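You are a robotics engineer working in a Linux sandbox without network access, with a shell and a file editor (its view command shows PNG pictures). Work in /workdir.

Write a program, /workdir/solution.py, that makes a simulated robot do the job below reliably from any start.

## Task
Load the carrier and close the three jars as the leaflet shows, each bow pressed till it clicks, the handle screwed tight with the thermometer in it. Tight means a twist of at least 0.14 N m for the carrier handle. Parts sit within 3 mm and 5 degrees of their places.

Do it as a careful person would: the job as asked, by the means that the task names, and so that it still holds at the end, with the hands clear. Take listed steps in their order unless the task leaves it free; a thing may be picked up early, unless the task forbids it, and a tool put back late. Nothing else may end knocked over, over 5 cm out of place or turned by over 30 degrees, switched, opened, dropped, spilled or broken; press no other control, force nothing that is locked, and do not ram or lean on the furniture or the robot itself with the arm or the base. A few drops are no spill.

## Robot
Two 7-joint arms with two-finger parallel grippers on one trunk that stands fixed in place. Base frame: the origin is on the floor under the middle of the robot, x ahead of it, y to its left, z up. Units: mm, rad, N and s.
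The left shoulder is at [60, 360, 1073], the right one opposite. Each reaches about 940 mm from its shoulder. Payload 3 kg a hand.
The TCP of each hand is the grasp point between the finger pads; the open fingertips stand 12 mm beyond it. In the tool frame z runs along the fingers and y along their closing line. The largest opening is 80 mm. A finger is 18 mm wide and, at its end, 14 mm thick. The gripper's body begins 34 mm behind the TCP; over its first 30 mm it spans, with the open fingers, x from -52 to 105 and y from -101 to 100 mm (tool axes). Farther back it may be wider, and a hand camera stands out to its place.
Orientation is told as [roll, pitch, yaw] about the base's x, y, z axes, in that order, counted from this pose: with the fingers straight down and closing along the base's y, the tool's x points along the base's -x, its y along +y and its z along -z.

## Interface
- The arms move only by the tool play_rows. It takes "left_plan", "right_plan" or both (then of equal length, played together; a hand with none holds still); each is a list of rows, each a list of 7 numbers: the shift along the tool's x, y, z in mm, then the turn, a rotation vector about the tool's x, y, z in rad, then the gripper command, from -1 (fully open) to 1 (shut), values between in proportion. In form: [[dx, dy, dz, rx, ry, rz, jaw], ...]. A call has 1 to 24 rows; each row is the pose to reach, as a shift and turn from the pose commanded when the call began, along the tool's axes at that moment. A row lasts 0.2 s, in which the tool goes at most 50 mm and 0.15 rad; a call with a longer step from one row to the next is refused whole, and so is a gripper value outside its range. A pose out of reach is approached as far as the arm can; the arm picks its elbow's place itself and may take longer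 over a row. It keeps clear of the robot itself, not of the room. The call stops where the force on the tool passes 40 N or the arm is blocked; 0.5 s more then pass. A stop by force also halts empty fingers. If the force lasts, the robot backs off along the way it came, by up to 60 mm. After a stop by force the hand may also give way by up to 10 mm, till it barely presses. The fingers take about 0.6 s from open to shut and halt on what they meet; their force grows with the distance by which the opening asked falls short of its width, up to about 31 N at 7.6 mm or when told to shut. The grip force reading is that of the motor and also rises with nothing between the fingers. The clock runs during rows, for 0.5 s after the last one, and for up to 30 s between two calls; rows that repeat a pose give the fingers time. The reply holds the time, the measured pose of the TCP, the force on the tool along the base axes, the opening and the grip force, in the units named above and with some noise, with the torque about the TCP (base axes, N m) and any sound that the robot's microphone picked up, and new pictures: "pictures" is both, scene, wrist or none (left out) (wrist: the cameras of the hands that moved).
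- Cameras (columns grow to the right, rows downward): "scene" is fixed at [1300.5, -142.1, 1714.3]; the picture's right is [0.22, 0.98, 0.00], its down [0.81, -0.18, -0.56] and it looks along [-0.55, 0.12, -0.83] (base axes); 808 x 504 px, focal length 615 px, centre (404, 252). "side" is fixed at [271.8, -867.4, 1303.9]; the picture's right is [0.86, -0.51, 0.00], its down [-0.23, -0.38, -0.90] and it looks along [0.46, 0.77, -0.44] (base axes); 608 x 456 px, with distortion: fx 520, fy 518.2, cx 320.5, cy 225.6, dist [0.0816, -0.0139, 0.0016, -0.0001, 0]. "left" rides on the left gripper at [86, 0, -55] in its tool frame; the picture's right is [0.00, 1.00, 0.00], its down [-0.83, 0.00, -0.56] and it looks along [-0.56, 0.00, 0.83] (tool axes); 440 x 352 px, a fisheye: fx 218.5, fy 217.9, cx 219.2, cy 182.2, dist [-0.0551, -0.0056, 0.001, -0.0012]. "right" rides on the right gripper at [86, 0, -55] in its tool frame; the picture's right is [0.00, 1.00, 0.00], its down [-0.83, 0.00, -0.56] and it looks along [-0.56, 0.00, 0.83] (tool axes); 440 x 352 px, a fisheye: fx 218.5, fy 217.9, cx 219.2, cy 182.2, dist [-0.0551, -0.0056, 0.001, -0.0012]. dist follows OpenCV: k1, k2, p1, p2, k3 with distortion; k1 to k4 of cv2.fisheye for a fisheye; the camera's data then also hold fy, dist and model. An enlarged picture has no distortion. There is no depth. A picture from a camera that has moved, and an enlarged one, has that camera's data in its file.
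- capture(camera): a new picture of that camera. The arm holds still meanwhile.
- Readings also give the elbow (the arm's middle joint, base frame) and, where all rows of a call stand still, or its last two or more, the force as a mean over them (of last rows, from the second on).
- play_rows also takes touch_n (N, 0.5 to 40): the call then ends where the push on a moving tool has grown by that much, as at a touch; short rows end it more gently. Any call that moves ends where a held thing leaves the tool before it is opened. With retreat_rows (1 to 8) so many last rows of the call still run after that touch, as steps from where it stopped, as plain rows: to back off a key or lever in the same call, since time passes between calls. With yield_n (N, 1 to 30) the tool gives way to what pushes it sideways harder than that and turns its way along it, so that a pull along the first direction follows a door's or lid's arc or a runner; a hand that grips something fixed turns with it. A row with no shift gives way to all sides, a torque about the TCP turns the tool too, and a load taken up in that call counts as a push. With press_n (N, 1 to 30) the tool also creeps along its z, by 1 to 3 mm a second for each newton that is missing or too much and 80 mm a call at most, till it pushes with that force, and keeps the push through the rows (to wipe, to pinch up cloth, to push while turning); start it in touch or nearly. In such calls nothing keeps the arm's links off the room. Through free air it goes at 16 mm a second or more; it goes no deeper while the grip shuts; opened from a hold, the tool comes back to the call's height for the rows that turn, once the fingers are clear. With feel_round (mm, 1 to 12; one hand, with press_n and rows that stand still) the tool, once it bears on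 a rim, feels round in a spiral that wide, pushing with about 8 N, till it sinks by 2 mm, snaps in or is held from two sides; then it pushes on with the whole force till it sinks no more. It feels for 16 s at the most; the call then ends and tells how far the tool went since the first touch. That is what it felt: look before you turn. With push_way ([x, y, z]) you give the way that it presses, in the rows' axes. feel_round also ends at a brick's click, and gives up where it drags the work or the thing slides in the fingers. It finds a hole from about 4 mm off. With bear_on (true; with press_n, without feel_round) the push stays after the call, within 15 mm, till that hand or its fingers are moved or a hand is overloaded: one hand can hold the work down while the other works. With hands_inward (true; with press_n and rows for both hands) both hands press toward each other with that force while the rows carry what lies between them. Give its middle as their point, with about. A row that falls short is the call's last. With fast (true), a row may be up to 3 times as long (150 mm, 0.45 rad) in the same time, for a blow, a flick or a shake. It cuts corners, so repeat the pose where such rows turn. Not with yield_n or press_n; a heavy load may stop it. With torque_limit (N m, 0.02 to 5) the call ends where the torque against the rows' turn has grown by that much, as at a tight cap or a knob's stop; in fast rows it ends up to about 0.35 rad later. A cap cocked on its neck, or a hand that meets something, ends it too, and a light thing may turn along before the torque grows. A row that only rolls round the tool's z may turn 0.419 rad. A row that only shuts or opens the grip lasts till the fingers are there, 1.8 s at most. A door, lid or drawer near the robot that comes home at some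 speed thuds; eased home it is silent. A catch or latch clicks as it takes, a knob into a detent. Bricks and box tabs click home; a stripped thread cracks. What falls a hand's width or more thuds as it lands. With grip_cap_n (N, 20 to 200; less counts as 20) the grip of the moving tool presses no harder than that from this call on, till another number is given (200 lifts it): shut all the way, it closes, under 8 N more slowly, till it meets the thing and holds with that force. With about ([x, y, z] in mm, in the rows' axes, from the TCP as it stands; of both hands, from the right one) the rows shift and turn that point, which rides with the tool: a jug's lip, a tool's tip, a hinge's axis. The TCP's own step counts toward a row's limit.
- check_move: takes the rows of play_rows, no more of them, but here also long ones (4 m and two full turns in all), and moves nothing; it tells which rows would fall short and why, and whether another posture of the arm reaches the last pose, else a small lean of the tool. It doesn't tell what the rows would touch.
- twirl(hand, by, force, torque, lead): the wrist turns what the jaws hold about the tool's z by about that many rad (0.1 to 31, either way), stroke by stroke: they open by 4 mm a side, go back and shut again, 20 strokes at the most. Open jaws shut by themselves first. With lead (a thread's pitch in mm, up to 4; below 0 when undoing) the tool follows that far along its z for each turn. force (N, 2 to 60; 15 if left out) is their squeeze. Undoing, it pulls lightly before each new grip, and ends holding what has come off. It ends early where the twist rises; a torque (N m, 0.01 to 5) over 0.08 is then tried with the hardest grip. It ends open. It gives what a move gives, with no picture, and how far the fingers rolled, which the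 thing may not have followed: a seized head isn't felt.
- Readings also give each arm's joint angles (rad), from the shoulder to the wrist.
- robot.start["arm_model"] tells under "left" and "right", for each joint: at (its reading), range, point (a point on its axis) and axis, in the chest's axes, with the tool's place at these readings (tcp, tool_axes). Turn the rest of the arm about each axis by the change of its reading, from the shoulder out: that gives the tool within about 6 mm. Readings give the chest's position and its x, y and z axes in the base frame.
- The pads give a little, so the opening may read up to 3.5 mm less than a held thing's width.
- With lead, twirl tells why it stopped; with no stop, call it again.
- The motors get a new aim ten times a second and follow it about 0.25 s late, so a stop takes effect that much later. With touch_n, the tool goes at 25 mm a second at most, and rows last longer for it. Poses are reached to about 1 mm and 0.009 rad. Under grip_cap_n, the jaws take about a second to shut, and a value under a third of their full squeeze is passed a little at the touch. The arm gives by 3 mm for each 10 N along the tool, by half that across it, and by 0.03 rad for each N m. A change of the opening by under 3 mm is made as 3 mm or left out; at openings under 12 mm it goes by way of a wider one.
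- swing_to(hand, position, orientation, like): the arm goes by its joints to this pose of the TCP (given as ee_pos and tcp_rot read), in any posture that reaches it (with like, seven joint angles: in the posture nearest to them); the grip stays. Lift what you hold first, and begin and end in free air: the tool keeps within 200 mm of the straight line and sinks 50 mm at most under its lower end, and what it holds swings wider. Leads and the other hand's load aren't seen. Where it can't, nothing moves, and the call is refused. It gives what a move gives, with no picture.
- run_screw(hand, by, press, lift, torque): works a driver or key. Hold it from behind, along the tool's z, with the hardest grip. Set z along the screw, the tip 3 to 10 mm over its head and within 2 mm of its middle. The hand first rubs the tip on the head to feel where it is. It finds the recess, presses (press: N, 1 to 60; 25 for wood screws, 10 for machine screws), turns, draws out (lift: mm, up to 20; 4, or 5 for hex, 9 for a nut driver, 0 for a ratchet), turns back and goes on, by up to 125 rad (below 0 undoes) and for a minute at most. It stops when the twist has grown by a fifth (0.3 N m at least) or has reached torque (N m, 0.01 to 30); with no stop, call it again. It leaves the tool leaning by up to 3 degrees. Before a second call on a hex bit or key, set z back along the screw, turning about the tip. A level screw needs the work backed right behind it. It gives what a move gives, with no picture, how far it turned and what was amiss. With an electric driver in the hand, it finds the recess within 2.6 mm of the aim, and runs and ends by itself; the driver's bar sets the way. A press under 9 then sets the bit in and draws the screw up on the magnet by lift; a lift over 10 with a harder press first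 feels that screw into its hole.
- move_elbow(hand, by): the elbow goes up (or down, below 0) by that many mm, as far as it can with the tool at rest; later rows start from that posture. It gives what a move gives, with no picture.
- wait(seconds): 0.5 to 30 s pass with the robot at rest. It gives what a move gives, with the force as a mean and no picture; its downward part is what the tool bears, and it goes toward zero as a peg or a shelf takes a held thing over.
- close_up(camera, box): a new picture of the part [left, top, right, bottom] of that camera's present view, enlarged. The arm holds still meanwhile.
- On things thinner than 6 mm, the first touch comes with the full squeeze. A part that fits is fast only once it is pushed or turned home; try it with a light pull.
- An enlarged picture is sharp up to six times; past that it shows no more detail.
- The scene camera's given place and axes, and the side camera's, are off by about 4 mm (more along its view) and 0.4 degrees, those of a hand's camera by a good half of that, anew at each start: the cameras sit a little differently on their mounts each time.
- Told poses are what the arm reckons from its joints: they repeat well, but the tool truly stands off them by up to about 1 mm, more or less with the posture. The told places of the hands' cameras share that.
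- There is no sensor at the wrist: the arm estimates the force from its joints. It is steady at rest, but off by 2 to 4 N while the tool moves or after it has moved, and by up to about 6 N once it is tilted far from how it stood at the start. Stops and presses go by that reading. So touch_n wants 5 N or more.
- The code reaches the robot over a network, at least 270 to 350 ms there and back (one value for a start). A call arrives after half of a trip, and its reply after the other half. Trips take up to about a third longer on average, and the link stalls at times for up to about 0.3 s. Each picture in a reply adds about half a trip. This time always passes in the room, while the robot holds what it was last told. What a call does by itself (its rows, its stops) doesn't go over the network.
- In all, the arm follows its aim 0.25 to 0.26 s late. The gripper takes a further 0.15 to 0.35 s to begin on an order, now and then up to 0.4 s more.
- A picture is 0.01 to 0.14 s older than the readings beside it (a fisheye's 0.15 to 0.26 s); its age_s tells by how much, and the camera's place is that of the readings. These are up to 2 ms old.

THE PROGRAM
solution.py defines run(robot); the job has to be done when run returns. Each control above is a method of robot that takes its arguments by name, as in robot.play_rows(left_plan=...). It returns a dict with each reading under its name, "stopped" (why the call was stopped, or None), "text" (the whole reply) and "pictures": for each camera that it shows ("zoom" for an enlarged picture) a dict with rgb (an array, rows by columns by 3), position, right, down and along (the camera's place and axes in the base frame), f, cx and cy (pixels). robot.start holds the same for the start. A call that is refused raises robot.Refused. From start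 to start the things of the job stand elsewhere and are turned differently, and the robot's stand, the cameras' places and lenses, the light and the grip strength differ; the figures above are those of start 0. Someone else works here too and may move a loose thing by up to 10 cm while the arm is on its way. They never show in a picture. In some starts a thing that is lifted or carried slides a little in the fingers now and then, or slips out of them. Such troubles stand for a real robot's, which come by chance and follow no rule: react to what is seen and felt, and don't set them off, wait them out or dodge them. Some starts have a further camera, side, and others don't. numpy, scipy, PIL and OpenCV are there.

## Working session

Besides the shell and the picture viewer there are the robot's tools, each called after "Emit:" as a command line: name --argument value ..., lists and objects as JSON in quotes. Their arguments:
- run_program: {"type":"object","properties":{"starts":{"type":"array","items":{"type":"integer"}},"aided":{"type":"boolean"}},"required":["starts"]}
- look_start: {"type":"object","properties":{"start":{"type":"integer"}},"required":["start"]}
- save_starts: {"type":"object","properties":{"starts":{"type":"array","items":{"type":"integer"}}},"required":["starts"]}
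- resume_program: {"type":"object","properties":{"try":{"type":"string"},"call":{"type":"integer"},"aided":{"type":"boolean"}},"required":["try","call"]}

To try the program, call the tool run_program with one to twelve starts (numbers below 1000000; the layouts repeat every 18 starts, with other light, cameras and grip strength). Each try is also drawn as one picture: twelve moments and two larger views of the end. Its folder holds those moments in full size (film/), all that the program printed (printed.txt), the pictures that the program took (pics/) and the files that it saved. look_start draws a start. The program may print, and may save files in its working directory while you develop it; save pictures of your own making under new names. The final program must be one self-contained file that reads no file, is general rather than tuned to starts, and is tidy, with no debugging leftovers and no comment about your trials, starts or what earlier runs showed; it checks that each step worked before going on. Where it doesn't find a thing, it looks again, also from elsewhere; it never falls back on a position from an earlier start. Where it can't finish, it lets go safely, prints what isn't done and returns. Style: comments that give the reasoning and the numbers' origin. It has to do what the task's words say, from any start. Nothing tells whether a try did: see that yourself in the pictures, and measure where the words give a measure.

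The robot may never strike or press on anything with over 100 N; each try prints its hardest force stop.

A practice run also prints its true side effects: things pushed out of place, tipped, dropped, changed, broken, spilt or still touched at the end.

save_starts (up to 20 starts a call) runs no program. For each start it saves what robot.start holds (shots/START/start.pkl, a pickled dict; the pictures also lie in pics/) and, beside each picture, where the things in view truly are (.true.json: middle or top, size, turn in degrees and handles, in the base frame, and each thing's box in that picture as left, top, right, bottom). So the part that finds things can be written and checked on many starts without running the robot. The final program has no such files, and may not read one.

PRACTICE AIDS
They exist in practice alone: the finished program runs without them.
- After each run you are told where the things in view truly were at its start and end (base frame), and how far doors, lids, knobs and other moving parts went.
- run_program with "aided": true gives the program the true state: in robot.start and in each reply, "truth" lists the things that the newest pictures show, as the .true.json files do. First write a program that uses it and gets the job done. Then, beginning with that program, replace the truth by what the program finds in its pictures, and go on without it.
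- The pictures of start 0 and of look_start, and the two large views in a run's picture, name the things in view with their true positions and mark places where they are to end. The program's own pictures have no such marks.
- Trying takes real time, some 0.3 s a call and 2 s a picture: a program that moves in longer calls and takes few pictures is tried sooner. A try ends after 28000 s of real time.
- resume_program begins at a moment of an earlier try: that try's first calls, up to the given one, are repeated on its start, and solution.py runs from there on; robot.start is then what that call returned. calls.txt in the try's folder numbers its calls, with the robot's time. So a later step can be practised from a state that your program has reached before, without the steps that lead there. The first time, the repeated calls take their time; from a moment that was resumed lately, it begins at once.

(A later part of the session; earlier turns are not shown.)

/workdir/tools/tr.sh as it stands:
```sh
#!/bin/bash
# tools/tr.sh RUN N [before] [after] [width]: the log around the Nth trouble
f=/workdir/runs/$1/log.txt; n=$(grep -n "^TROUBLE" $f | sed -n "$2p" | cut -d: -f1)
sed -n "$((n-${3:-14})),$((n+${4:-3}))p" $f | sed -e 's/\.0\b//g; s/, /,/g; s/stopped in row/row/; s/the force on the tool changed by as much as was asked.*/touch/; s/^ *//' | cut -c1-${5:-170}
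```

```bash
cd /workdir && grep -h "swing_to" runs/02[45]_*/log.txt | cut -c1-30 | wc -l; grep -h -B1 "swing_to" runs/02[45]_*/log.txt | grep -v swing_to | grep -o "c[0-9]* t=[0-9]* [lr]\|J=.*\]" | paste - - | head -12; echo; for a in "8 2" "11 1" "11 2" "14 1"; do set -- $a; tools/tr.sh 025_start$1 $2 5 0 250 | grep -v "^v0"; done; python3 - <<'E'
import pickle
for s in range(18):
    pass
E
grep -h "grip_force" runs/025_start8/calls.txt | head -2
```

```text
37
c282 t=542 l	J=[0.8, 1.4, -1.3]
c330 t=628 l	J=[0.7, 1.4, -1.4]
c372 t=730 l	J=[0.4, 1.1, -1.6]
c311 t=580 l	J=[0.9, 1.5, -1.3]
c366 t=685 l	J=[0.6, 1.3, -1.5]
c304 t=594 l	J=[1.0, 1.2, -1.4]
c388 t=758 l	J=[0.6, 1.3, -1.5]
c462 t=897 l	J=[0.8, 1.4, -1.3]
c306 t=582 l	J=[0.9, 1.5, -1.3]
c310 t=589 l	J=[0.8, 1.4, -1.4]
c283 t=540 l	J=[0.5, 1.2, -1.5]
c521 t=1125 r	J=[0.7, 1.4, -1.4]

c309 t=590 l 1  p=[827,393.4,754.3] r=[0,0,-103] F=[-0.4,-1.4,1.9] Tz=-0.02 w=63 J=[1.2,0.2,-1.7]  
GOT bow@[825,385,746] left role=1 spot=[0,0,-11] lean=0 w=63 in tool [-1.9,0,8.3]
hand_over left
c310 t=591 l 18  p=[826.2,393.5,842.1] r=[0,0,-103] F=[-0.3,-0.6,1.6] Tz=0.02 w=9.7 J=[1,0.2,-1.7] STOP row 4 (left hand): the held thing left the tool; the commanded pose is now the measured one 
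c311 t=593 l 1  p=[826.1,393.6,842.3] r=[0,0,-103] F=[-0.4,-0.6,1.5] Tz=0.03 w=78.5 J=[1,0.2,-1.7]  
TROUBLE in hand_over after c311: the bow slipped from the left hand
GOT bow@[607,426,746] left role=1 spot=[0,0,-11] lean=0 w=62.8 in tool [-0.9,-0,8]
hand_over left
c300 t=585 l 20  p=[663.9,306,877.4] r=[0,-24,-15] F=[-0.1,1.1,-2] Tz=0.03 w=62.8 J=[0.4,0.2,-0.2]  
c301 t=589 l 13  p=[719.1,199.6,877.9] r=[0,-45,-90] F=[-1.4,2.2,-3] Tz=0.28 w=46.9 J=[1.1,1.1,-1.5] STOP row 13 (left hand): the held thing left the tool; the commanded pose is now the measured one heard: thud
c302 t=591 l 1  p=[719.7,199.9,878.3] r=[1,-45,-90] F=[-1.4,3.1,-2.9] Tz=0.29 w=78 J=[1.1,1.1,-1.5]  
TROUBLE in hand_over after c302: the bow slipped from the left hand
c436 t=839 l 1  p=[604.4,227.3,753.6] r=[0,0,-130] F=[-0.4,2,-1] Tz=0.13 w=62.8 J=[0.7,0.4,-1.6]  
GOT bow@[600,222,746] left role=1 spot=[0,0,-11] lean=0 w=62.8 in tool [-0.8,-0,7.6]
hand_over left
c437 t=840 l 18  p=[604.2,227.7,876.8] r=[0,-0,-130] F=[1.1,-0.2,-2.7] Tz=0.11 w=25.3 J=[0.4,0.6,-1.8] STOP row 6 (left hand): the held thing left the tool; the commanded pose is now the measured one 
c438 t=842 l 1  p=[604.1,227.8,877] r=[0,-0,-130] F=[0.4,0.1,-2.4] Tz=0.01 w=77.7 J=[0.4,0.6,-1.8]  
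TROUBLE in hand_over after c438: the bow slipped from the left hand
c306 t=582 l 11  p=[620.8,538.7,1000.8] r=[0,0,-90] F=[-0.9,-0.3,0.6] Tz=0.03 w=79.7 J=[0.9,1.5,-1.3]  
c307 t=583 l swing_to {'hand': 'left','position': [620,540,1000],'like': [0,0.3,0,1.9,0,1,-0.8],'orientation': [0,0,-1.5707963267948963]} p=[651.8,494.2,965.7] r=[-3,-3,-97] F=[-0.6,-2,-0.1] Tz=0.08 w=79.7 J=[0.8,1.3,-1.4] STOP stopped (right hand): 
put_on right bow
c308 t=587 r 13  p=[583.3,-126.7,888.9] r=[-0,-1,97] F=[0.3,-1.9,0.6] Tz=0.11 w=0 J=[0.3,-0,-1.3]  
c309 t=588 r 1  p=[583.3,-126.7,888.8] r=[-0,-1,97] F=[0.3,-1.8,0.5] Tz=0.1 w=32 J=[0.3,-0,-1.3]  
TROUBLE in put_on after c309: the bow slipped from the right hand
```

```bash
cd /workdir && wc -l src/* dev/* && cat src/p1_geom* src/p2_shapes*
```

```text
   165 src/p1_geom.py
   157 src/p2_shapes.py
   216 src/p3_vision.py
   112 src/p4_world.py
   257 src/p5_arm.py
    87 src/p6_grasps.py
   286 src/p7_job.py
   326 src/p8_steps.py
   148 dev/base0.py
    28 dev/e1.py
    24 dev/e10.py
    21 dev/e11.py
    26 dev/e12.py
    50 dev/e13.py
    11 dev/e14.py
    24 dev/e2.py
    21 dev/e3.py
    29 dev/e4.py
    30 dev/e5.py
    23 dev/e6.py
    11 dev/e7.py
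    18 dev/e8.py
    14 dev/e9.py
    95 dev/log.py
  2179 total
import itertools
from dataclasses import dataclass, field
from functools import lru_cache

import cv2
import numpy as np
from scipy.spatial import cKDTree
from scipy.spatial.transform import Rotation

# ---------------------------------------------------------------- geometry

DEG = np.pi / 180
EX, EY, UP = np.eye(3)


def turn(vector):
    """The rotation matrix of a rotation vector."""
    return Rotation.from_rotvec(vector).as_matrix()


def turn_of(matrix):
    """The rotation vector of a rotation matrix."""
    return Rotation.from_matrix(matrix).as_rotvec()


def unit(v):
    return v / np.maximum(np.linalg.norm(v, axis=-1, keepdims=True), 1e-9)


def wrap(angle, period=2 * np.pi):
    return (angle + period / 2) % period - period / 2


def heading(v):
    return np.arctan2(v[1], v[0])


def level(angle):
    """The level unit vector with this heading."""
    return np.array([np.cos(angle), np.sin(angle), 0.0])


def apart(a, b):
    """The level distance between two points."""
    return float(np.hypot(a[0] - b[0], a[1] - b[1]))


def grid(*ticks):
    """All combinations of the ticks, one to a row."""
    return np.stack(np.meshgrid(*ticks, indexing="ij"), -1).reshape(-1, len(ticks))


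def angle_between(R, S):
    """The angle of the turn from one orientation to another."""
    return np.arccos(np.clip(((R * S).sum() - 1) / 2, -1, 1))


def from_stretch(points, a, b):
    """The level distances of the points from the stretch a-b."""
    way, offsets = (b - a)[:2], points[:, :2] - a[:2]
    share = np.clip(offsets @ way / max(way @ way, 1e-9), 0, 1)
    return np.linalg.norm(offsets - share[:, None] * way, axis=1)


def shortest_turn(a, b):
    """The smallest rotation vector that takes direction a to direction b."""
    axis = np.cross(a, b)
    return unit(axis) * np.arctan2(np.linalg.norm(axis), a @ b)


class Pose:
    """A place and an orientation (columns: the axes); a @ b chains them."""

    def __init__(self, p=(0, 0, 0), R=np.eye(3)):
        self.p, self.R = np.array(p, float), np.array(R, float)

    def __matmul__(self, other):
        return Pose(self.p + self.R @ other.p, self.R @ other.R)

    def __call__(self, points):
        return np.asarray(points, float) @ self.R.T + self.p

    def inv(self):
        return Pose(-self.R.T @ self.p, self.R.T)

    def local(self, points):
        return (np.asarray(points, float) - self.p) @ self.R

    def moved(self, shift):
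        return Pose(self.p + shift, self.R)

    def raised(self, height):
        return self.moved(height * UP)

    def turned(self, vector, about):
        R = turn(vector)
        return Pose(about + R @ (self.p - about), R @ self.R)


class Box:
    """A box by its middle, its size and its axes."""

    def __init__(self, middle, size, R=np.eye(3)):
        self.pose, self.half = Pose(middle, R), np.array(size, float) / 2

    def cross(self, pose, points, ways, margin):
        """For rays point + t way: the t at which each enters and leaves the solid, grown by the margin."""
        frame = pose @ self.pose
        d = ways @ frame.R
        return self.span(frame.local(points), np.where(np.abs(d) < 1e-4, 1e-4, d), margin)

    def span(self, a, d, margin):
        half = np.maximum(self.half + margin, 0.01)
        t0, t1 = (-half - a) / d, (half - a) / d
        return np.minimum(t0, t1).max(1), np.maximum(t0, t1).min(1)

    def skin(self, step):
        """Points on the surface, at most `step` apart."""
        points = grid(*[np.linspace(-1, 1, int(np.ceil(2 * h / step)) + 1) for h in self.half])
        return self.pose(points[np.abs(points).max(1) == 1] * self.half)


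class Cylinder(Box):
    """A cylinder along z, from z0 to z1."""

    def __init__(self, radius, z0, z1, at=(0, 0)):
        super().__init__((at[0], at[1], (z0 + z1) / 2), (2 * radius, 2 * radius, z1 - z0))

    def span(self, a, d, margin):
        radius, _, half = np.maximum(self.half + margin, 0.01).T
        dd, ad = (d[:, :2] ** 2).sum(1), (a[:, :2] * d[:, :2]).sum(1)
        gap = ad ** 2 - dd * ((a[:, :2] ** 2).sum(1) - radius ** 2)
        root = np.sqrt(np.maximum(gap, 0))
        t0, t1 = (-half - a[:, 2]) / d[:, 2], (half - a[:, 2]) / d[:, 2]
        enter = np.maximum((-ad - root) / dd, np.minimum(t0, t1))
        return np.where(gap > 0, enter, np.inf), np.minimum((root - ad) / dd, np.maximum(t0, t1))

    def skin(self, step):
        radius, _, half = self.half
        rows = np.linspace(-half, half, int(np.ceil(2 * half / step)) + 1)
        return self.pose(np.vstack([circle(radius, z, step=step)[0] for z in rows]))


def hidden(points, eye, screens, margin):
    """Which of the points lie behind one of the (pose, solid) pairs, each grown by the margin."""
    hit = np.zeros(len(points), bool)
    for pose, solid in screens:
        enter, leave = solid.cross(pose, points, eye - points, margin)
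        hit |= np.maximum(enter, 0) < np.minimum(leave, 1)
    return hit


def circle(radius, z, at=(0, 0), step=2.0):
    """Points and tangents along a circle about z."""
    a = np.linspace(0, 2 * np.pi, max(12, int(2 * np.pi * radius / step)), endpoint=False)
    c, s = np.cos(a), np.sin(a)
    return np.stack([at[0] + radius * c, at[1] + radius * s, z + 0 * a], 1), np.stack([-s, c, 0 * a], 1)


def line(a, b, step=2.0):
    """Points and tangents along a straight edge."""
    a, b = np.array(a, float), np.array(b, float)
    n = max(1, round(np.linalg.norm(b - a) / step))
    return a + (b - a) * (np.arange(n)[:, None] + 0.5) / n, np.tile(unit(b - a), (n, 1))


# ---------------------------------------------------------------- the parts
# All sizes (mm) are measured in enlarged pictures. A part's frame is that of its place in the
# finished job: z points up and the origin is the point that it rests on.

TABLE = 740.5
WORK_X, WORK_Y = (500, 1010), (-700, 700)       # the part of the table that the arms reach
ROUND = 24                                      # a round part is gripped and placed at so many turns about its axis


@dataclass(eq=False)
class Shape:
    name: str
    count: int                                  # how many of them there are
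    symmetry: int                               # it looks the same at so many turns about z
    solids: list                                # what a hand must keep clear of
    edges: list = field(default_factory=list)   # what shows in a picture wherever it is seen from
    walls: list = field(default_factory=list)   # (radius, z0, z1) of round walls that show two flanks
    opaque: list = None                         # what hides its edges; the solids, unless it is glass or hollow

    def __post_init__(self):
        if self.opaque is None:
            self.opaque = self.solids
        self.spins = [Pose(R=R) for R in round_turns(self.symmetry)]
        self.skins = [solid.skin(6) for solid in self.solids]
        self.skin = np.vstack(self.skins)
        self.middle = (self.skin.min(0) + self.skin.max(0)) / 2
        self.radius = np.linalg.norm(self.skin - self.middle, axis=1).max()

    def spun_like(self, pose, R):
        """Of the poses that look the same as this one, that which is turned most like R."""
        return min((pose @ spin for spin in self.spins), key=lambda spun: angle_between(spun.R, R))

    def askew(self, a, b):
        """The angle between two poses, as far as it shows."""
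        if self.symmetry == ROUND:
            return np.linalg.norm(shortest_turn(a.R[:, 2], b.R[:, 2]))
        return angle_between(self.spun_like(a, b.R).R, b.R)


def round_turns(count):
    return [turn(UP * 2 * np.pi * k / count) for k in range(count)]


def rectangle(x0, x1, y, z, step):
    corners = [(x0, -y, z), (x1, -y, z), (x1, y, z), (x0, y, z)]
    return [line(corners[i - 1], corners[i], step) for i in range(4)]


def bow_shape():
    """A strip 12 wide and 1.2 thick: feet with hooks, legs, shoulders, and a hump in the middle."""
    half = [(31.33, -24.3), (29.56, -22.6), (30.78, -20.4), (30.74, -0.96), (28.35, 1.18),
            (11.06, 0), (7.58, 2.85), (7.57, 11.84), (5.15, 14.35)]
    path = np.array([(x, 0, z) for x, z in half] + [(-x, 0, z) for x, z in half[::-1]])
    strip, edges = [], [line(end - 6 * EY, end + 6 * EY, 1.5) for end in path[[0, -1]]]
    for a, b in zip(path, path[1:]):
        along = unit(b - a)
        out = np.cross(along, EY)
        strip.append(Box((a + b) / 2, (np.linalg.norm(b - a), 12, 1.2), np.column_stack([along, EY, out])))
        edges += [line(a + shift, b + shift, 1.5) for shift in grid([-6, 6], [-0.6, 0.6]) @ (EY, out)]
    return Shape("bow", 3, 2, [Box((0, 0, -11.4), (64, 12, 26.4)), Box((0, 0, 8), (16.4, 12, 14))], edges, opaque=strip)


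CUPS = [56 * level(a * DEG) for a in (90, 210, 330)]
PLATE = 92
CARRIER = Shape(
    "carrier", 1, 3,
    [Cylinder(PLATE, 0, 5), Cylinder(12, 5, 13), Cylinder(4, 13, 23)] + [Cylinder(32.5, 5, 20, c) for c in CUPS],
    [circle(PLATE, 5, step=3), circle(12, 13)] + [circle(r, 20, c, 4) for c in CUPS for r in (30.5, 32.5)])
JAR = Shape(
    "jar", 3, ROUND, [Cylinder(29, 0, 67), Cylinder(22, 67, 76)],
    [circle(19.45, 73, step=1), circle(26, 60), circle(29.2, 67, step=4)], [(26, 20, 60)],
    [Cylinder(26, 3, 60), Cylinder(22.7, 60, 63), Cylinder(19.4, 60, 73)])
RING = Shape(
    "ring", 3, ROUND, [Cylinder(29, 0, 3)], [circle(r, z) for r in (23.05, 29) for z in (0, 3)],
    opaque=[Box(R @ (26, 0, 1.5), (5.6, 10, 3), R) for R in round_turns(16)])
LID = Shape(
    "lid", 3, ROUND, [Cylinder(28.7, 0, 13)],
    [circle(28.7, 6.1), circle(27, 12.2), circle(16.5, 12), circle(19.6, 12), circle(23.2, 6, step=4),
     circle(28.7, 0, step=4)], opaque=[])
BOW = bow_shape()
HANDLE = Shape(
    "handle", 1, ROUND, [Cylinder(12, 0, 12), Cylinder(8, 12, 104), Cylinder(15.6, 105, 129)],
    [circle(12, 0), circle(12, 12), circle(15.6, 105.5), circle(15.6, 128), circle(5.3, 130)],
    [(12, 0, 12), (7.8, 12, 104), (15.6, 106, 128)])
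THERMOMETER = Shape(
    "thermometer", 1, ROUND, [Cylinder(2.7, 2, 70), Cylinder(21, 71.5, 82)],
    [circle(21, 72), circle(21, 82), line((-1, 0, 0), (1, 0, 0))], [(2.7, 4, 70), (21, 72, 82)])
BOARD = Shape(
    "board", 1, 1, [Box((0, 0, 4), (220, 280, 8)), Cylinder(12, 8, 50, (60, 60)), Cylinder(3.5, 8, 21, (60, -60))]
    + [Box((x, 0, 12.5), (6, 260, 9)) for x in (-73, -37)],
    rectangle(-110, 110, 140, 8, 6) + rectangle(-76, -70, 130, 17, 12) + rectangle(-40, -34, 130, 17, 12)
    + [circle(12, 50, (60, 60))])
# An A3 sheet that leans back by 27 degrees, with 8 mm to spare at each side; x points away from the reader.
LEAFLET = Shape("leaflet", 1, 1, [Box(turn(EY * 27 * DEG) @ (30, 0, 149), (60, 436, 298), turn(EY * 27 * DEG))])

# Colours as ranges of log(red / green), log(blue / green) and log(green), each less the table's.
# Wet fruit can glare white, so its range takes in steel.
COLOURS = {
    "table": ((-0.08, -0.08, -9), (0.05, 0.06, 9)),
    "fruit": ((0.14, -9, -0.9), (9, 0.2, 9)),
    "rubber": ((0.6, -9, -9), (9, 0.1, 9)),
    "glass": ((0.02, 0.02, 0.1), (0.3, 0.3, 9)),
    "steel": ((0.04, -0.04, -9), (0.36, 0.3, 9)),
    "black": ((0.05, 0.03, -9), (0.4, 0.4, -0.12)),
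    "wood": ((0.26, -0.35, -9), (0.6, -0.03, 9)),
}


@dataclass
class Lying:
    """One way in which a loose part may lie, and how it is searched for."""
    marks: list         # (colour, point of the part)
    height: float       # of the first mark over the table
    rests: list         # its orientations at heading 0
    headings: range     # to try, in degrees
    loose: tuple        # how far a pose of the search may be off, as for refine
    match: float        # the least share of its outline that has to show
    step: float = 3.0


def on_side(rise):
    """Lying with its y up and its top end raised by so many degrees."""
    return turn(EX * (90 - rise) * DEG)


def ring_of(colour, radius, z, count=5):
    return [(colour, R @ (0, -radius, z)) for R in round_turns(count)]


def marks_of(colour, *points):
    return [(colour, point) for point in points]


# The parts that are easiest to tell come first; what they cover is left out of the later searches.
# Each part's first way is the usual one, the others come about by a fall.
UPRIGHT = [np.eye(3)]
LYING = {
    CARRIER: [Lying([("steel", (0, 0, 5))] + ring_of("steel", 75, 5, 3), 5, UPRIGHT, range(0, 120, 5),
                    (5, 5, 3, 0, 0, 5), 0.55)],
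    BOARD: [Lying(marks_of("wood", (0, 0, 8), (-95, 90, 8), (-95, -90, 8)), 8, UPRIGHT, range(0, 360, 3),
                  (5, 5, 0, 0, 0, 3), 0.6, 6.0)],
    RING: [Lying(ring_of("rubber", 26, 3), 16, UPRIGHT, range(1), (5, 5, 8, 0, 0, 0), 0.8)],
    JAR: [Lying([("fruit", (0, 0, 73))] + ring_of("fruit", 14, 73), 73, UPRIGHT, range(1), (5, 5, 3, 0, 0, 0), 0.55),
          Lying(marks_of("fruit", (0, 0, 35), (0, 0, 66), (0, 0, 10), (18, 0, 35), (-18, 0, 35)), 29, [on_side(0)],
                range(0, 360, 6), (5, 3, 5, 0, 5, 0), 0.45)],
    HANDLE: [Lying([("black", (0, 0, 117))] + marks_of("steel", (0, 0, 90), (0, 0, 50), (0, 0, 8)), 19, [on_side(2)],
                   range(0, 360, 3), (5, 5, 5, 4, 4, 0), 0.5),
             Lying(ring_of("black", 11, 128), 128, UPRIGHT, range(1), (5, 5, 5, 0, 0, 0), 0.55)],
    LID: [Lying([("glass", (0, 0, 9))] + ring_of("glass", 22, 9), 9, UPRIGHT, range(1), (5, 5, 3, 0, 0, 0), 0.45)],
    BOW: [Lying(marks_of("steel", (0, 6, 14.3), (30.8, 6, -18), (-30.8, 6, -18), (20, 6, 0.6), (-20, 6, 0.6)), 12,
                [on_side(0)], range(0, 360, 6), (5, 3, 5, 0, 5, 0), 0.48),
          Lying(marks_of("steel", (0, 0, 15), (16, 0, 1), (-16, 0, 1), (26, 0, 1), (-26, 0, 1)), 39.5,
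                UPRIGHT, range(0, 180, 6), (5, 5, 3, 0, 0, 5), 0.55)],
    THERMOMETER: [Lying(marks_of("steel", (0, 0, 50), (0, 0, 77), (0, 0, 30), (0, 0, 8)), 19, [on_side(0), on_side(15)],
                        range(0, 360, 5), (5, 5, 5, 6, 6, 0), 0.5)],
}
```

```bash
cd /workdir && cat src/p3_vision*
```

```text
# ---------------------------------------------------------------- pictures


class View:
    """An enlarged picture (a plain pinhole one), with its edges."""

    BINS = 12

    def __init__(self, picture, camera):
        self.camera = camera
        self.f, self.centre = picture["f"], np.array([picture["cx"], picture["cy"]]) - 0.5
        self.rgb = cv2.GaussianBlur(picture["rgb"].astype(np.float32), (0, 0), 1.0)
        self.size = np.array(self.rgb.shape[1::-1])
        # The root evens out the contrast of edges in shadow and in light. The gradient is kept with
        # its angle doubled, so that dark on light counts like light on dark, in any colour.
        tone = np.sqrt(self.rgb + 8)
        gx, gy = (cv2.Sobel(tone, cv2.CV_32F, *way, scale=1 / 8) for way in ((1, 0), (0, 1)))
        self.gradient = np.dstack([(gx * gx - gy * gy).sum(2), (2 * gx * gy).sum(2)])
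        # Most pixels show no edge: their gradient is the grain of this camera.
        self.grain = max(np.sqrt(np.median(np.linalg.norm(self.gradient, axis=2))), 0.012)
        self.responses, self.masks = {}, {}

    def project(self, points):
        v = self.camera.local(points)
        return self.centre + self.f * v[..., :2] / np.maximum(v[..., 2:], 1)

    def inside(self, pixels, border=3):
        return ((pixels > border) & (pixels < self.size - 1 - border)).all(-1)

    def normals(self, points, tangents):
        n = unit(self.project(points + 0.1 * tangents) - self.project(points))
        return np.stack([-n[..., 1], n[..., 0]], -1)

    def scale(self, point):
        """Pixels to the millimetre at that point."""
        return self.f / max(self.camera.local(point)[2], 1)

    def lookup(self, image, pixels, *more):
        u, v = np.moveaxis(np.clip(np.rint(pixels), 0, self.size - 1).astype(int), -1, 0)
        return image[(v, u, *more)]

    def mask(self, colour):
        """Where the picture shows this colour. The table top, the greenest large area in view, is
        the reference, which takes out the camera's cast and exposure."""
        if not self.masks:
            log = np.log(self.rgb + 4)
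            tint = np.dstack([log[..., 0] - log[..., 1], log[..., 2] - log[..., 1], log[..., 1]])
            greyness = 2 * tint[..., 0] + tint[..., 1]
            tint -= np.median(tint[greyness < np.percentile(greyness, 5) + 0.12], axis=0)
            for name, (low, high) in COLOURS.items():
                self.masks[name] = cv2.inRange(tint, low, high)
        return self.masks[colour]

    def cover(self, outlines):
        """A mask of the convex hulls of these sets of points."""
        mask = np.zeros(self.rgb.shape[:2], np.uint8)
        for points in outlines:
            pixels = np.clip(self.project(points), -5000, 5000).astype(np.int32)
            cv2.fillConvexPoly(mask, cv2.convexHull(pixels), 1)
        return cv2.dilate(mask, np.ones((5, 5), np.uint8))

    def response(self, slack):
        """For each direction of edge: how clearly (0 to 1) one lies within `slack` pixels."""
        slack = max(1, round(slack))
        if slack not in self.responses:
            soft = self.gradient / (np.linalg.norm(self.gradient, axis=2, keepdims=True) + (4 * self.grain) ** 2)
            disc = cv2.getStructuringElement(cv2.MORPH_ELLIPSE, (2 * slack + 1,) * 2)
            maps = [np.maximum(soft @ np.float32(level(2 * np.pi * k / self.BINS)[:2]), 0) ** 4
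                    for k in range(self.BINS)]
            self.responses[slack] = np.dstack([cv2.GaussianBlur(cv2.dilate(m, disc), (0, 0), slack / 2) for m in maps])
        return self.responses[slack]

    def edges_near(self, pixels, normals, width):
        """Along each normal, the way in pixels to the nearest clear edge that runs across it (or nan)."""
        steps = np.arange(-np.ceil(width) - 1, np.ceil(width) + 1.1, 0.5)
        at = (pixels[:, None] + steps[:, None] * normals[:, None]).astype(np.float32)
        g = cv2.remap(self.gradient, at, None, cv2.INTER_CUBIC)
        nx, ny = normals.T[:, :, None]
        along = g[..., 0] * (nx * nx - ny * ny) + g[..., 1] * 2 * nx * ny
        e = np.sqrt(np.maximum(along, 0)) / self.grain
        a, b, c = e[:, :-2], e[:, 1:-1], e[:, 2:]
        peak = (b >= a) & (b > c) & (b > 2.5) & (along > 0.75 * np.linalg.norm(g, axis=2))[:, 1:-1]
        # A faint edge gives way to a strong one beside it, a far one to a near one.
        merit = peak * np.sqrt(b) * np.exp(-(steps[1:-1] / width) ** 2)
        i, k = np.arange(len(e)), merit.argmax(1)
        a, b, c = a[i, k], b[i, k], c[i, k]
        offset = steps[k + 1] + 0.25 * (c - a) / np.maximum(2 * b - a - c, 1e-6)
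        return np.where(merit[i, k] > 0, offset, np.nan)


def outline(view, shape, pose, screens=()):
    """The points and tangents (base frame) of the shape's edges that the camera can see, given the
    (pose, solid) pairs that may screen it."""
    eye = pose.local(view.camera.p)
    parts = list(shape.edges)
    for radius, z0, z1 in shape.walls:
        half = np.arccos(min(1.0, radius / max(np.hypot(eye[0], eye[1]), 1e-6)))
        for side in (-half, half):
            foot = radius * level(heading(eye) + side)
            parts.append(line(foot + z0 * UP, foot + z1 * UP))
    points, tangents = (np.vstack(x) for x in zip(*parts))
    seen = ~hidden(points, eye, [(Pose(), s) for s in shape.opaque], -0.25)
    points, tangents = pose(points[seen]), tangents[seen] @ pose.R.T
    seen = ~hidden(points, view.camera.p, screens, 1.0)
    return points[seen], tangents[seen]


def rough_scores(view, shape, R, places, slack, screens=(), most=90):
    """How well the shape, turned by R, meets edges within `slack` mm at each of the places."""
    middle = places.mean(0)
    points, tangents = outline(view, shape, Pose(middle, R), screens)
    if len(points) < 8:
        return np.zeros(len(places))
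    some = np.linspace(0, len(points) - 1, min(most, len(points))).astype(int)
    points, normals = points[some], view.normals(points[some], tangents[some])
    bins = np.rint(np.arctan2(normals[:, 1], normals[:, 0]) / np.pi * view.BINS).astype(int) % view.BINS
    pixels = view.project(points + (places - middle)[:, None])
    shown = view.inside(pixels)
    found = view.lookup(view.response(slack * view.scale(middle)), pixels, bins) * shown
    return found.sum(1) / np.maximum(shown.sum(1), 0.8 * len(points))


@dataclass
class Fit:
    pose: Pose
    match: float = 0.0      # share of the visible outline that lies on edges of the picture
    count: int = 0          # points of the outline in view


def refine(view, shape, guess, loose, pivot, start, slack, screens=()):
    """Fit the outline to the picture's edges by Gauss-Newton steps with Tukey's weights. `loose` tells
    how far the guess may be off: along (mm) and about (degrees) its own three axes, at its point `pivot`."""
    pose, axes, scale = start, guess.R, view.scale(guess(shape.middle))
    prior = 1 / (np.maximum(loose, 1e-3) * np.repeat([1, DEG], 3)) ** 2
    finest = max(1.5, 0.45 * scale)
    for width in np.geomspace(max(slack * scale, finest), finest, 5).tolist() + [finest]:
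        points, tangents = outline(view, shape, pose, screens)
        shown = view.inside(view.project(points))
        if shown.sum() < 10:
            return Fit(pose)
        points, normals = points[shown], view.normals(points[shown], tangents[shown])
        offsets = view.edges_near(view.project(points), normals, width)
        good = np.isfinite(offsets)
        v = view.camera.local(points[good])
        n = normals[good]
        pull = np.column_stack([n, -(n * v[:, :2]).sum(1) / v[:, 2]]) * view.f / v[:, 2:] @ view.camera.R.T
        J = np.hstack([pull @ axes, np.cross(points[good] - pose(pivot), pull) @ axes])
        off = np.concatenate([(pose(pivot) - guess(pivot)) @ axes, turn_of(pose.R @ guess.R.T) @ axes])
        step = np.zeros(6)
        for _ in range(3):
            # Neighbouring points err alike, so each counts as if it were good to a millimetre only.
            w = np.maximum(1 - ((offsets[good] - J @ step) / (1.5 * width)) ** 2, 0) ** 2 / max(scale, 2) ** 2
            step = np.linalg.solve(J.T * w @ J + np.diag(prior), J.T * w @ offsets[good] - prior * off)
        pose = pose.turned(axes @ step[3:], pose(pivot)).moved(axes @ step[:3])
    return Fit(pose, float((np.abs(offsets[good] - J @ step) < 0.7 * finest).sum() / len(points)), len(points))


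def track(view, shape, guess, loose, pivot, screens):
    """Find the shape near the guess: first on grids that reach twice `loose` and get finer, which
    keeps the fit from locking on a neighbouring edge, then by refine, from there and from the guess."""
    lever = np.abs(np.vstack([points for points, _ in shape.edges]) - pivot).max() * DEG
    unit_mm = np.repeat([1, lever], 3)
    reach, best = 2 * np.array(loose, float) * unit_mm, guess
    while True:
        step = max(1.0, reach[:3].max() / 6, reach[3:].max() / 3.5)
        counts = (reach / step + 0.4).astype(int)
        ticks = [np.arange(-n, n + 1) * step / k for n, k in zip(counts, unit_mm)]
        shifts, tries = grid(*ticks[:3]) @ guess.R.T, []
        for angles in grid(*ticks[3:]):
            R = best.R @ turn(angles * DEG)
            places = best(pivot) - R @ pivot + shifts
            scores = rough_scores(view, shape, R, places, 0.6 * step, screens)
            tries.append((scores.max(), Pose(places[scores.argmax()], R)))
        best = max(tries, key=lambda t: t[0])[1]
        if step == 1.0:
            fits = [refine(view, shape, guess, loose, pivot, start, 1.2, screens) for start in (guess, best)]
            return max(fits, key=lambda fit: fit.match)
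        reach = np.minimum(reach, [1.7 * step] * 3 + [step] * 3)


def search(view, shape, lying, taken):
    """All fits of the shape, lying anywhere in a wide picture, whose colours are right.
    `taken` masks the parts of the picture that known things account for."""
    step = lying.step
    near = np.ones((2 * round(step * 0.8) + 1,) * 2, np.uint8)
    masks = {colour: cv2.dilate(view.mask(colour), near) for colour, _ in lying.marks}

    def with_colour(pivots, colour, offset):
        pixels = view.project(pivots + offset)
        return pivots[view.inside(pixels) & (view.lookup(masks[colour], pixels) > 0)]

    # The shape turns about its first mark. Flanks and slants depend on the line of sight, so the
    # places are tried in tiles of 120 mm.
    colour, pivot = lying.marks[0]
    pivots = with_colour(grid(np.arange(*WORK_X, step), np.arange(*WORK_Y, step), [TABLE + lying.height]), colour, 0)
    pivots = pivots[view.lookup(taken, view.project(pivots)) == 0]
    tiles = (pivots[:, :2] // 120) @ (1, 100)
    turns = [turn(UP * angle * DEG) @ R for R in lying.rests for angle in lying.headings]
    tries = []
    for tile in np.unique(tiles):
        for R in turns:
            some = pivots[tiles == tile]
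            for colour, point in lying.marks[1:]:
                some = with_colour(some, colour, R @ np.subtract(point, pivot))
            if len(some):
                places = some - R @ pivot
                scores = rough_scores(view, shape, R, places, 0.7 * step)
                tries += [(scores[i], Pose(places[i], R)) for i in np.argsort(-scores)[:60] if scores[i] > 0.45]
    tried, fits = [], []
    for _, pose in sorted(tries, key=lambda t: -t[0]):
        if len(tried) < 10 and all(apart(pose(shape.middle), other) > 3 * step for other in tried):
            tried.append(pose(shape.middle))
            fits.append(refine(view, shape, pose, lying.loose, shape.middle, pose, step))
    return fits
```

```bash
cd /workdir && cat src/p4_world*
```

```text
# ---------------------------------------------------------------- what is known of the table


class Trouble(Exception):
    """A step didn't go as it should."""


class Thing:
    """A part. Its pose is kept relative to what bears it: a hand, another part, or (None) the table."""

    def __init__(self, shape, pose):
        self.shape, self.base, self.offset = shape, None, pose

    def put(self, pose, base):
        self.base, self.offset = base, base.pose.inv() @ pose if base else pose

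    @property
    def pose(self):
        return self.base.pose @ self.offset if self.base else self.offset

    @property
    def middle(self):
        return self.pose(self.shape.middle)

    @property
    def skin(self):
        return self.pose(self.shape.skin)


class World:
    def __init__(self):
        self.things = []
        self.top = None         # the outline of the table top
        self.mirages = []       # (shape, place) where a wide picture showed what a close one didn't
        self.astray = []        # things that have left a hand or their place and are still to be looked for

    def all(self, shape):
        return [thing for thing in self.things if thing.shape is shape]

    def lacks(self, shape):
        return len(self.all(shape)) < shape.count

    def screens(self, but):
        return [(thing.pose, solid) for thing in self.things if thing is not but for solid in thing.shape.solids]

    def room(self, points, margins, skip=(), floor=0.0):
        """How far the points can sink before one meets a thing, or the height `floor` over the table.
        Each point keeps its margin sideways. Below 0, they have to rise by that much."""
        room = points[:, 2].min() - TABLE - floor
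        for thing in self.things:
            near = np.hypot(*(points - thing.middle)[:, :2].T) < thing.shape.radius + 1.5 * margins
            if thing not in skip and near.any():
                for solid in thing.shape.solids:
                    enter, leave = solid.cross(thing.pose, points[near], -UP[None], margins[near, None])
                    room = np.min(enter + margins[near], where=enter < leave, initial=room)
        return room

    def rests(self, thing, pose):
        """The poses near this one in which the thing would lie still, the nearest turn first. A single
        picture tells the height to several mm only, so the thing is set down on each level that is near."""
        shape, found = thing.shape, []
        supports = ([thing], [other for other in self.things if other.shape is not BOARD], self.things)
        for R in (R for lying in LYING[shape] for R in lying.rests):
            spun = max((pose @ spin for spin in shape.spins), key=lambda spun: round(spun.R[2] @ R[2], 6))
            tilt = shortest_turn(spun.R @ R[2], UP)
            if np.linalg.norm(tilt) < 20 * DEG:
                flat = spun.turned(tilt, spun(shape.middle))
                drops = {round(self.room(flat(shape.skin), np.ones(len(shape.skin)), skip), 1) for skip in supports}
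                found += [(np.linalg.norm(tilt), drop, flat.raised(-drop)) for drop in drops if abs(drop) < 10]
        return [rest for _, _, rest in sorted(found, key=lambda rest: rest[:2])]

    def inland(self, places):
        """How far each place lies inside the edge of the table."""
        return np.array([cv2.pointPolygonTest(self.top, (x, y), True) for x, y in places[:, :2].tolist()])

    def find_furniture(self, views):
        """The table top by its colour, and the leaflet by where it hides the far part of that."""
        xs, ys = np.arange(400.0, 1090, 5), np.arange(-800.0, 801, 5)
        points = grid(ys, xs, [TABLE])[:, (1, 0, 2)]
        seen, green = np.zeros((2, len(points)), bool)
        for view in views:
            pixels = view.project(points)
            seen |= view.inside(pixels)
            green |= view.inside(pixels) & (view.lookup(view.mask("table"), pixels) > 0)
        seen, green = seen.reshape(len(ys), -1), green.reshape(len(ys), -1)
        green = cv2.morphologyEx(green.astype(np.uint8), cv2.MORPH_OPEN, np.ones((3, 3), np.uint8)) > 0
        self.top = cv2.convexHull(points[green.ravel(), :2].astype(np.float32))
        # Where the green ends early, it ends at the sheet's foot or at one of its sides. The foot
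        # is the line through most of those ends.
        ends = np.array([(xs[row][-1], y) for y, row, shown in zip(ys, green, seen[:, -1])
                         if shown and row.any() and not row[-4:].any()]).reshape(-1, 2)
        lines = [(np.abs((ends - end) @ level(a)[:2]) < 5, a) for end in ends for a in np.arange(-40, 41) * DEG]
        on_foot, angle = max(lines, key=lambda line: line[0].sum(), default=(np.zeros(0), 0))
        self.things = [thing for thing in self.things if thing.shape is not LEAFLET]
        if on_foot.sum() >= 30:
            foot = ends[on_foot]
            self.things.append(Thing(LEAFLET, Pose((*(foot[0] + foot[-1]) / 2, TABLE), turn(angle * UP))))

    def find_parts(self, views, shapes):
        """Search wide pictures for those of these parts that are missing."""
        for shape, lying in ((shape, lying) for shape in shapes for lying in LYING[shape] if self.lacks(shape)):
            known = [thing.pose(skin) for thing in self.things if thing.shape is not BOARD for skin in thing.shape.skins]
            fits = [fit for view in views for fit in search(view, shape, lying, view.cover(known))]
            for fit in sorted(fits, key=lambda fit: -fit.match):
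                thing = Thing(shape, fit.pose)
                known_already = any(apart(thing.middle, other.middle) < 30 for other in self.all(shape))
                refuted = sum(s is shape and apart(thing.middle, p) < 10 for s, p in self.mirages) >= 2
                on_table = self.inland(thing.middle[None])[0] > 0
                if fit.match >= lying.match and self.lacks(shape) and on_table and not known_already and not refuted:
                    thing.put((self.rests(thing, fit.pose) + [fit.pose])[0], None)
                    self.things.append(thing)
```

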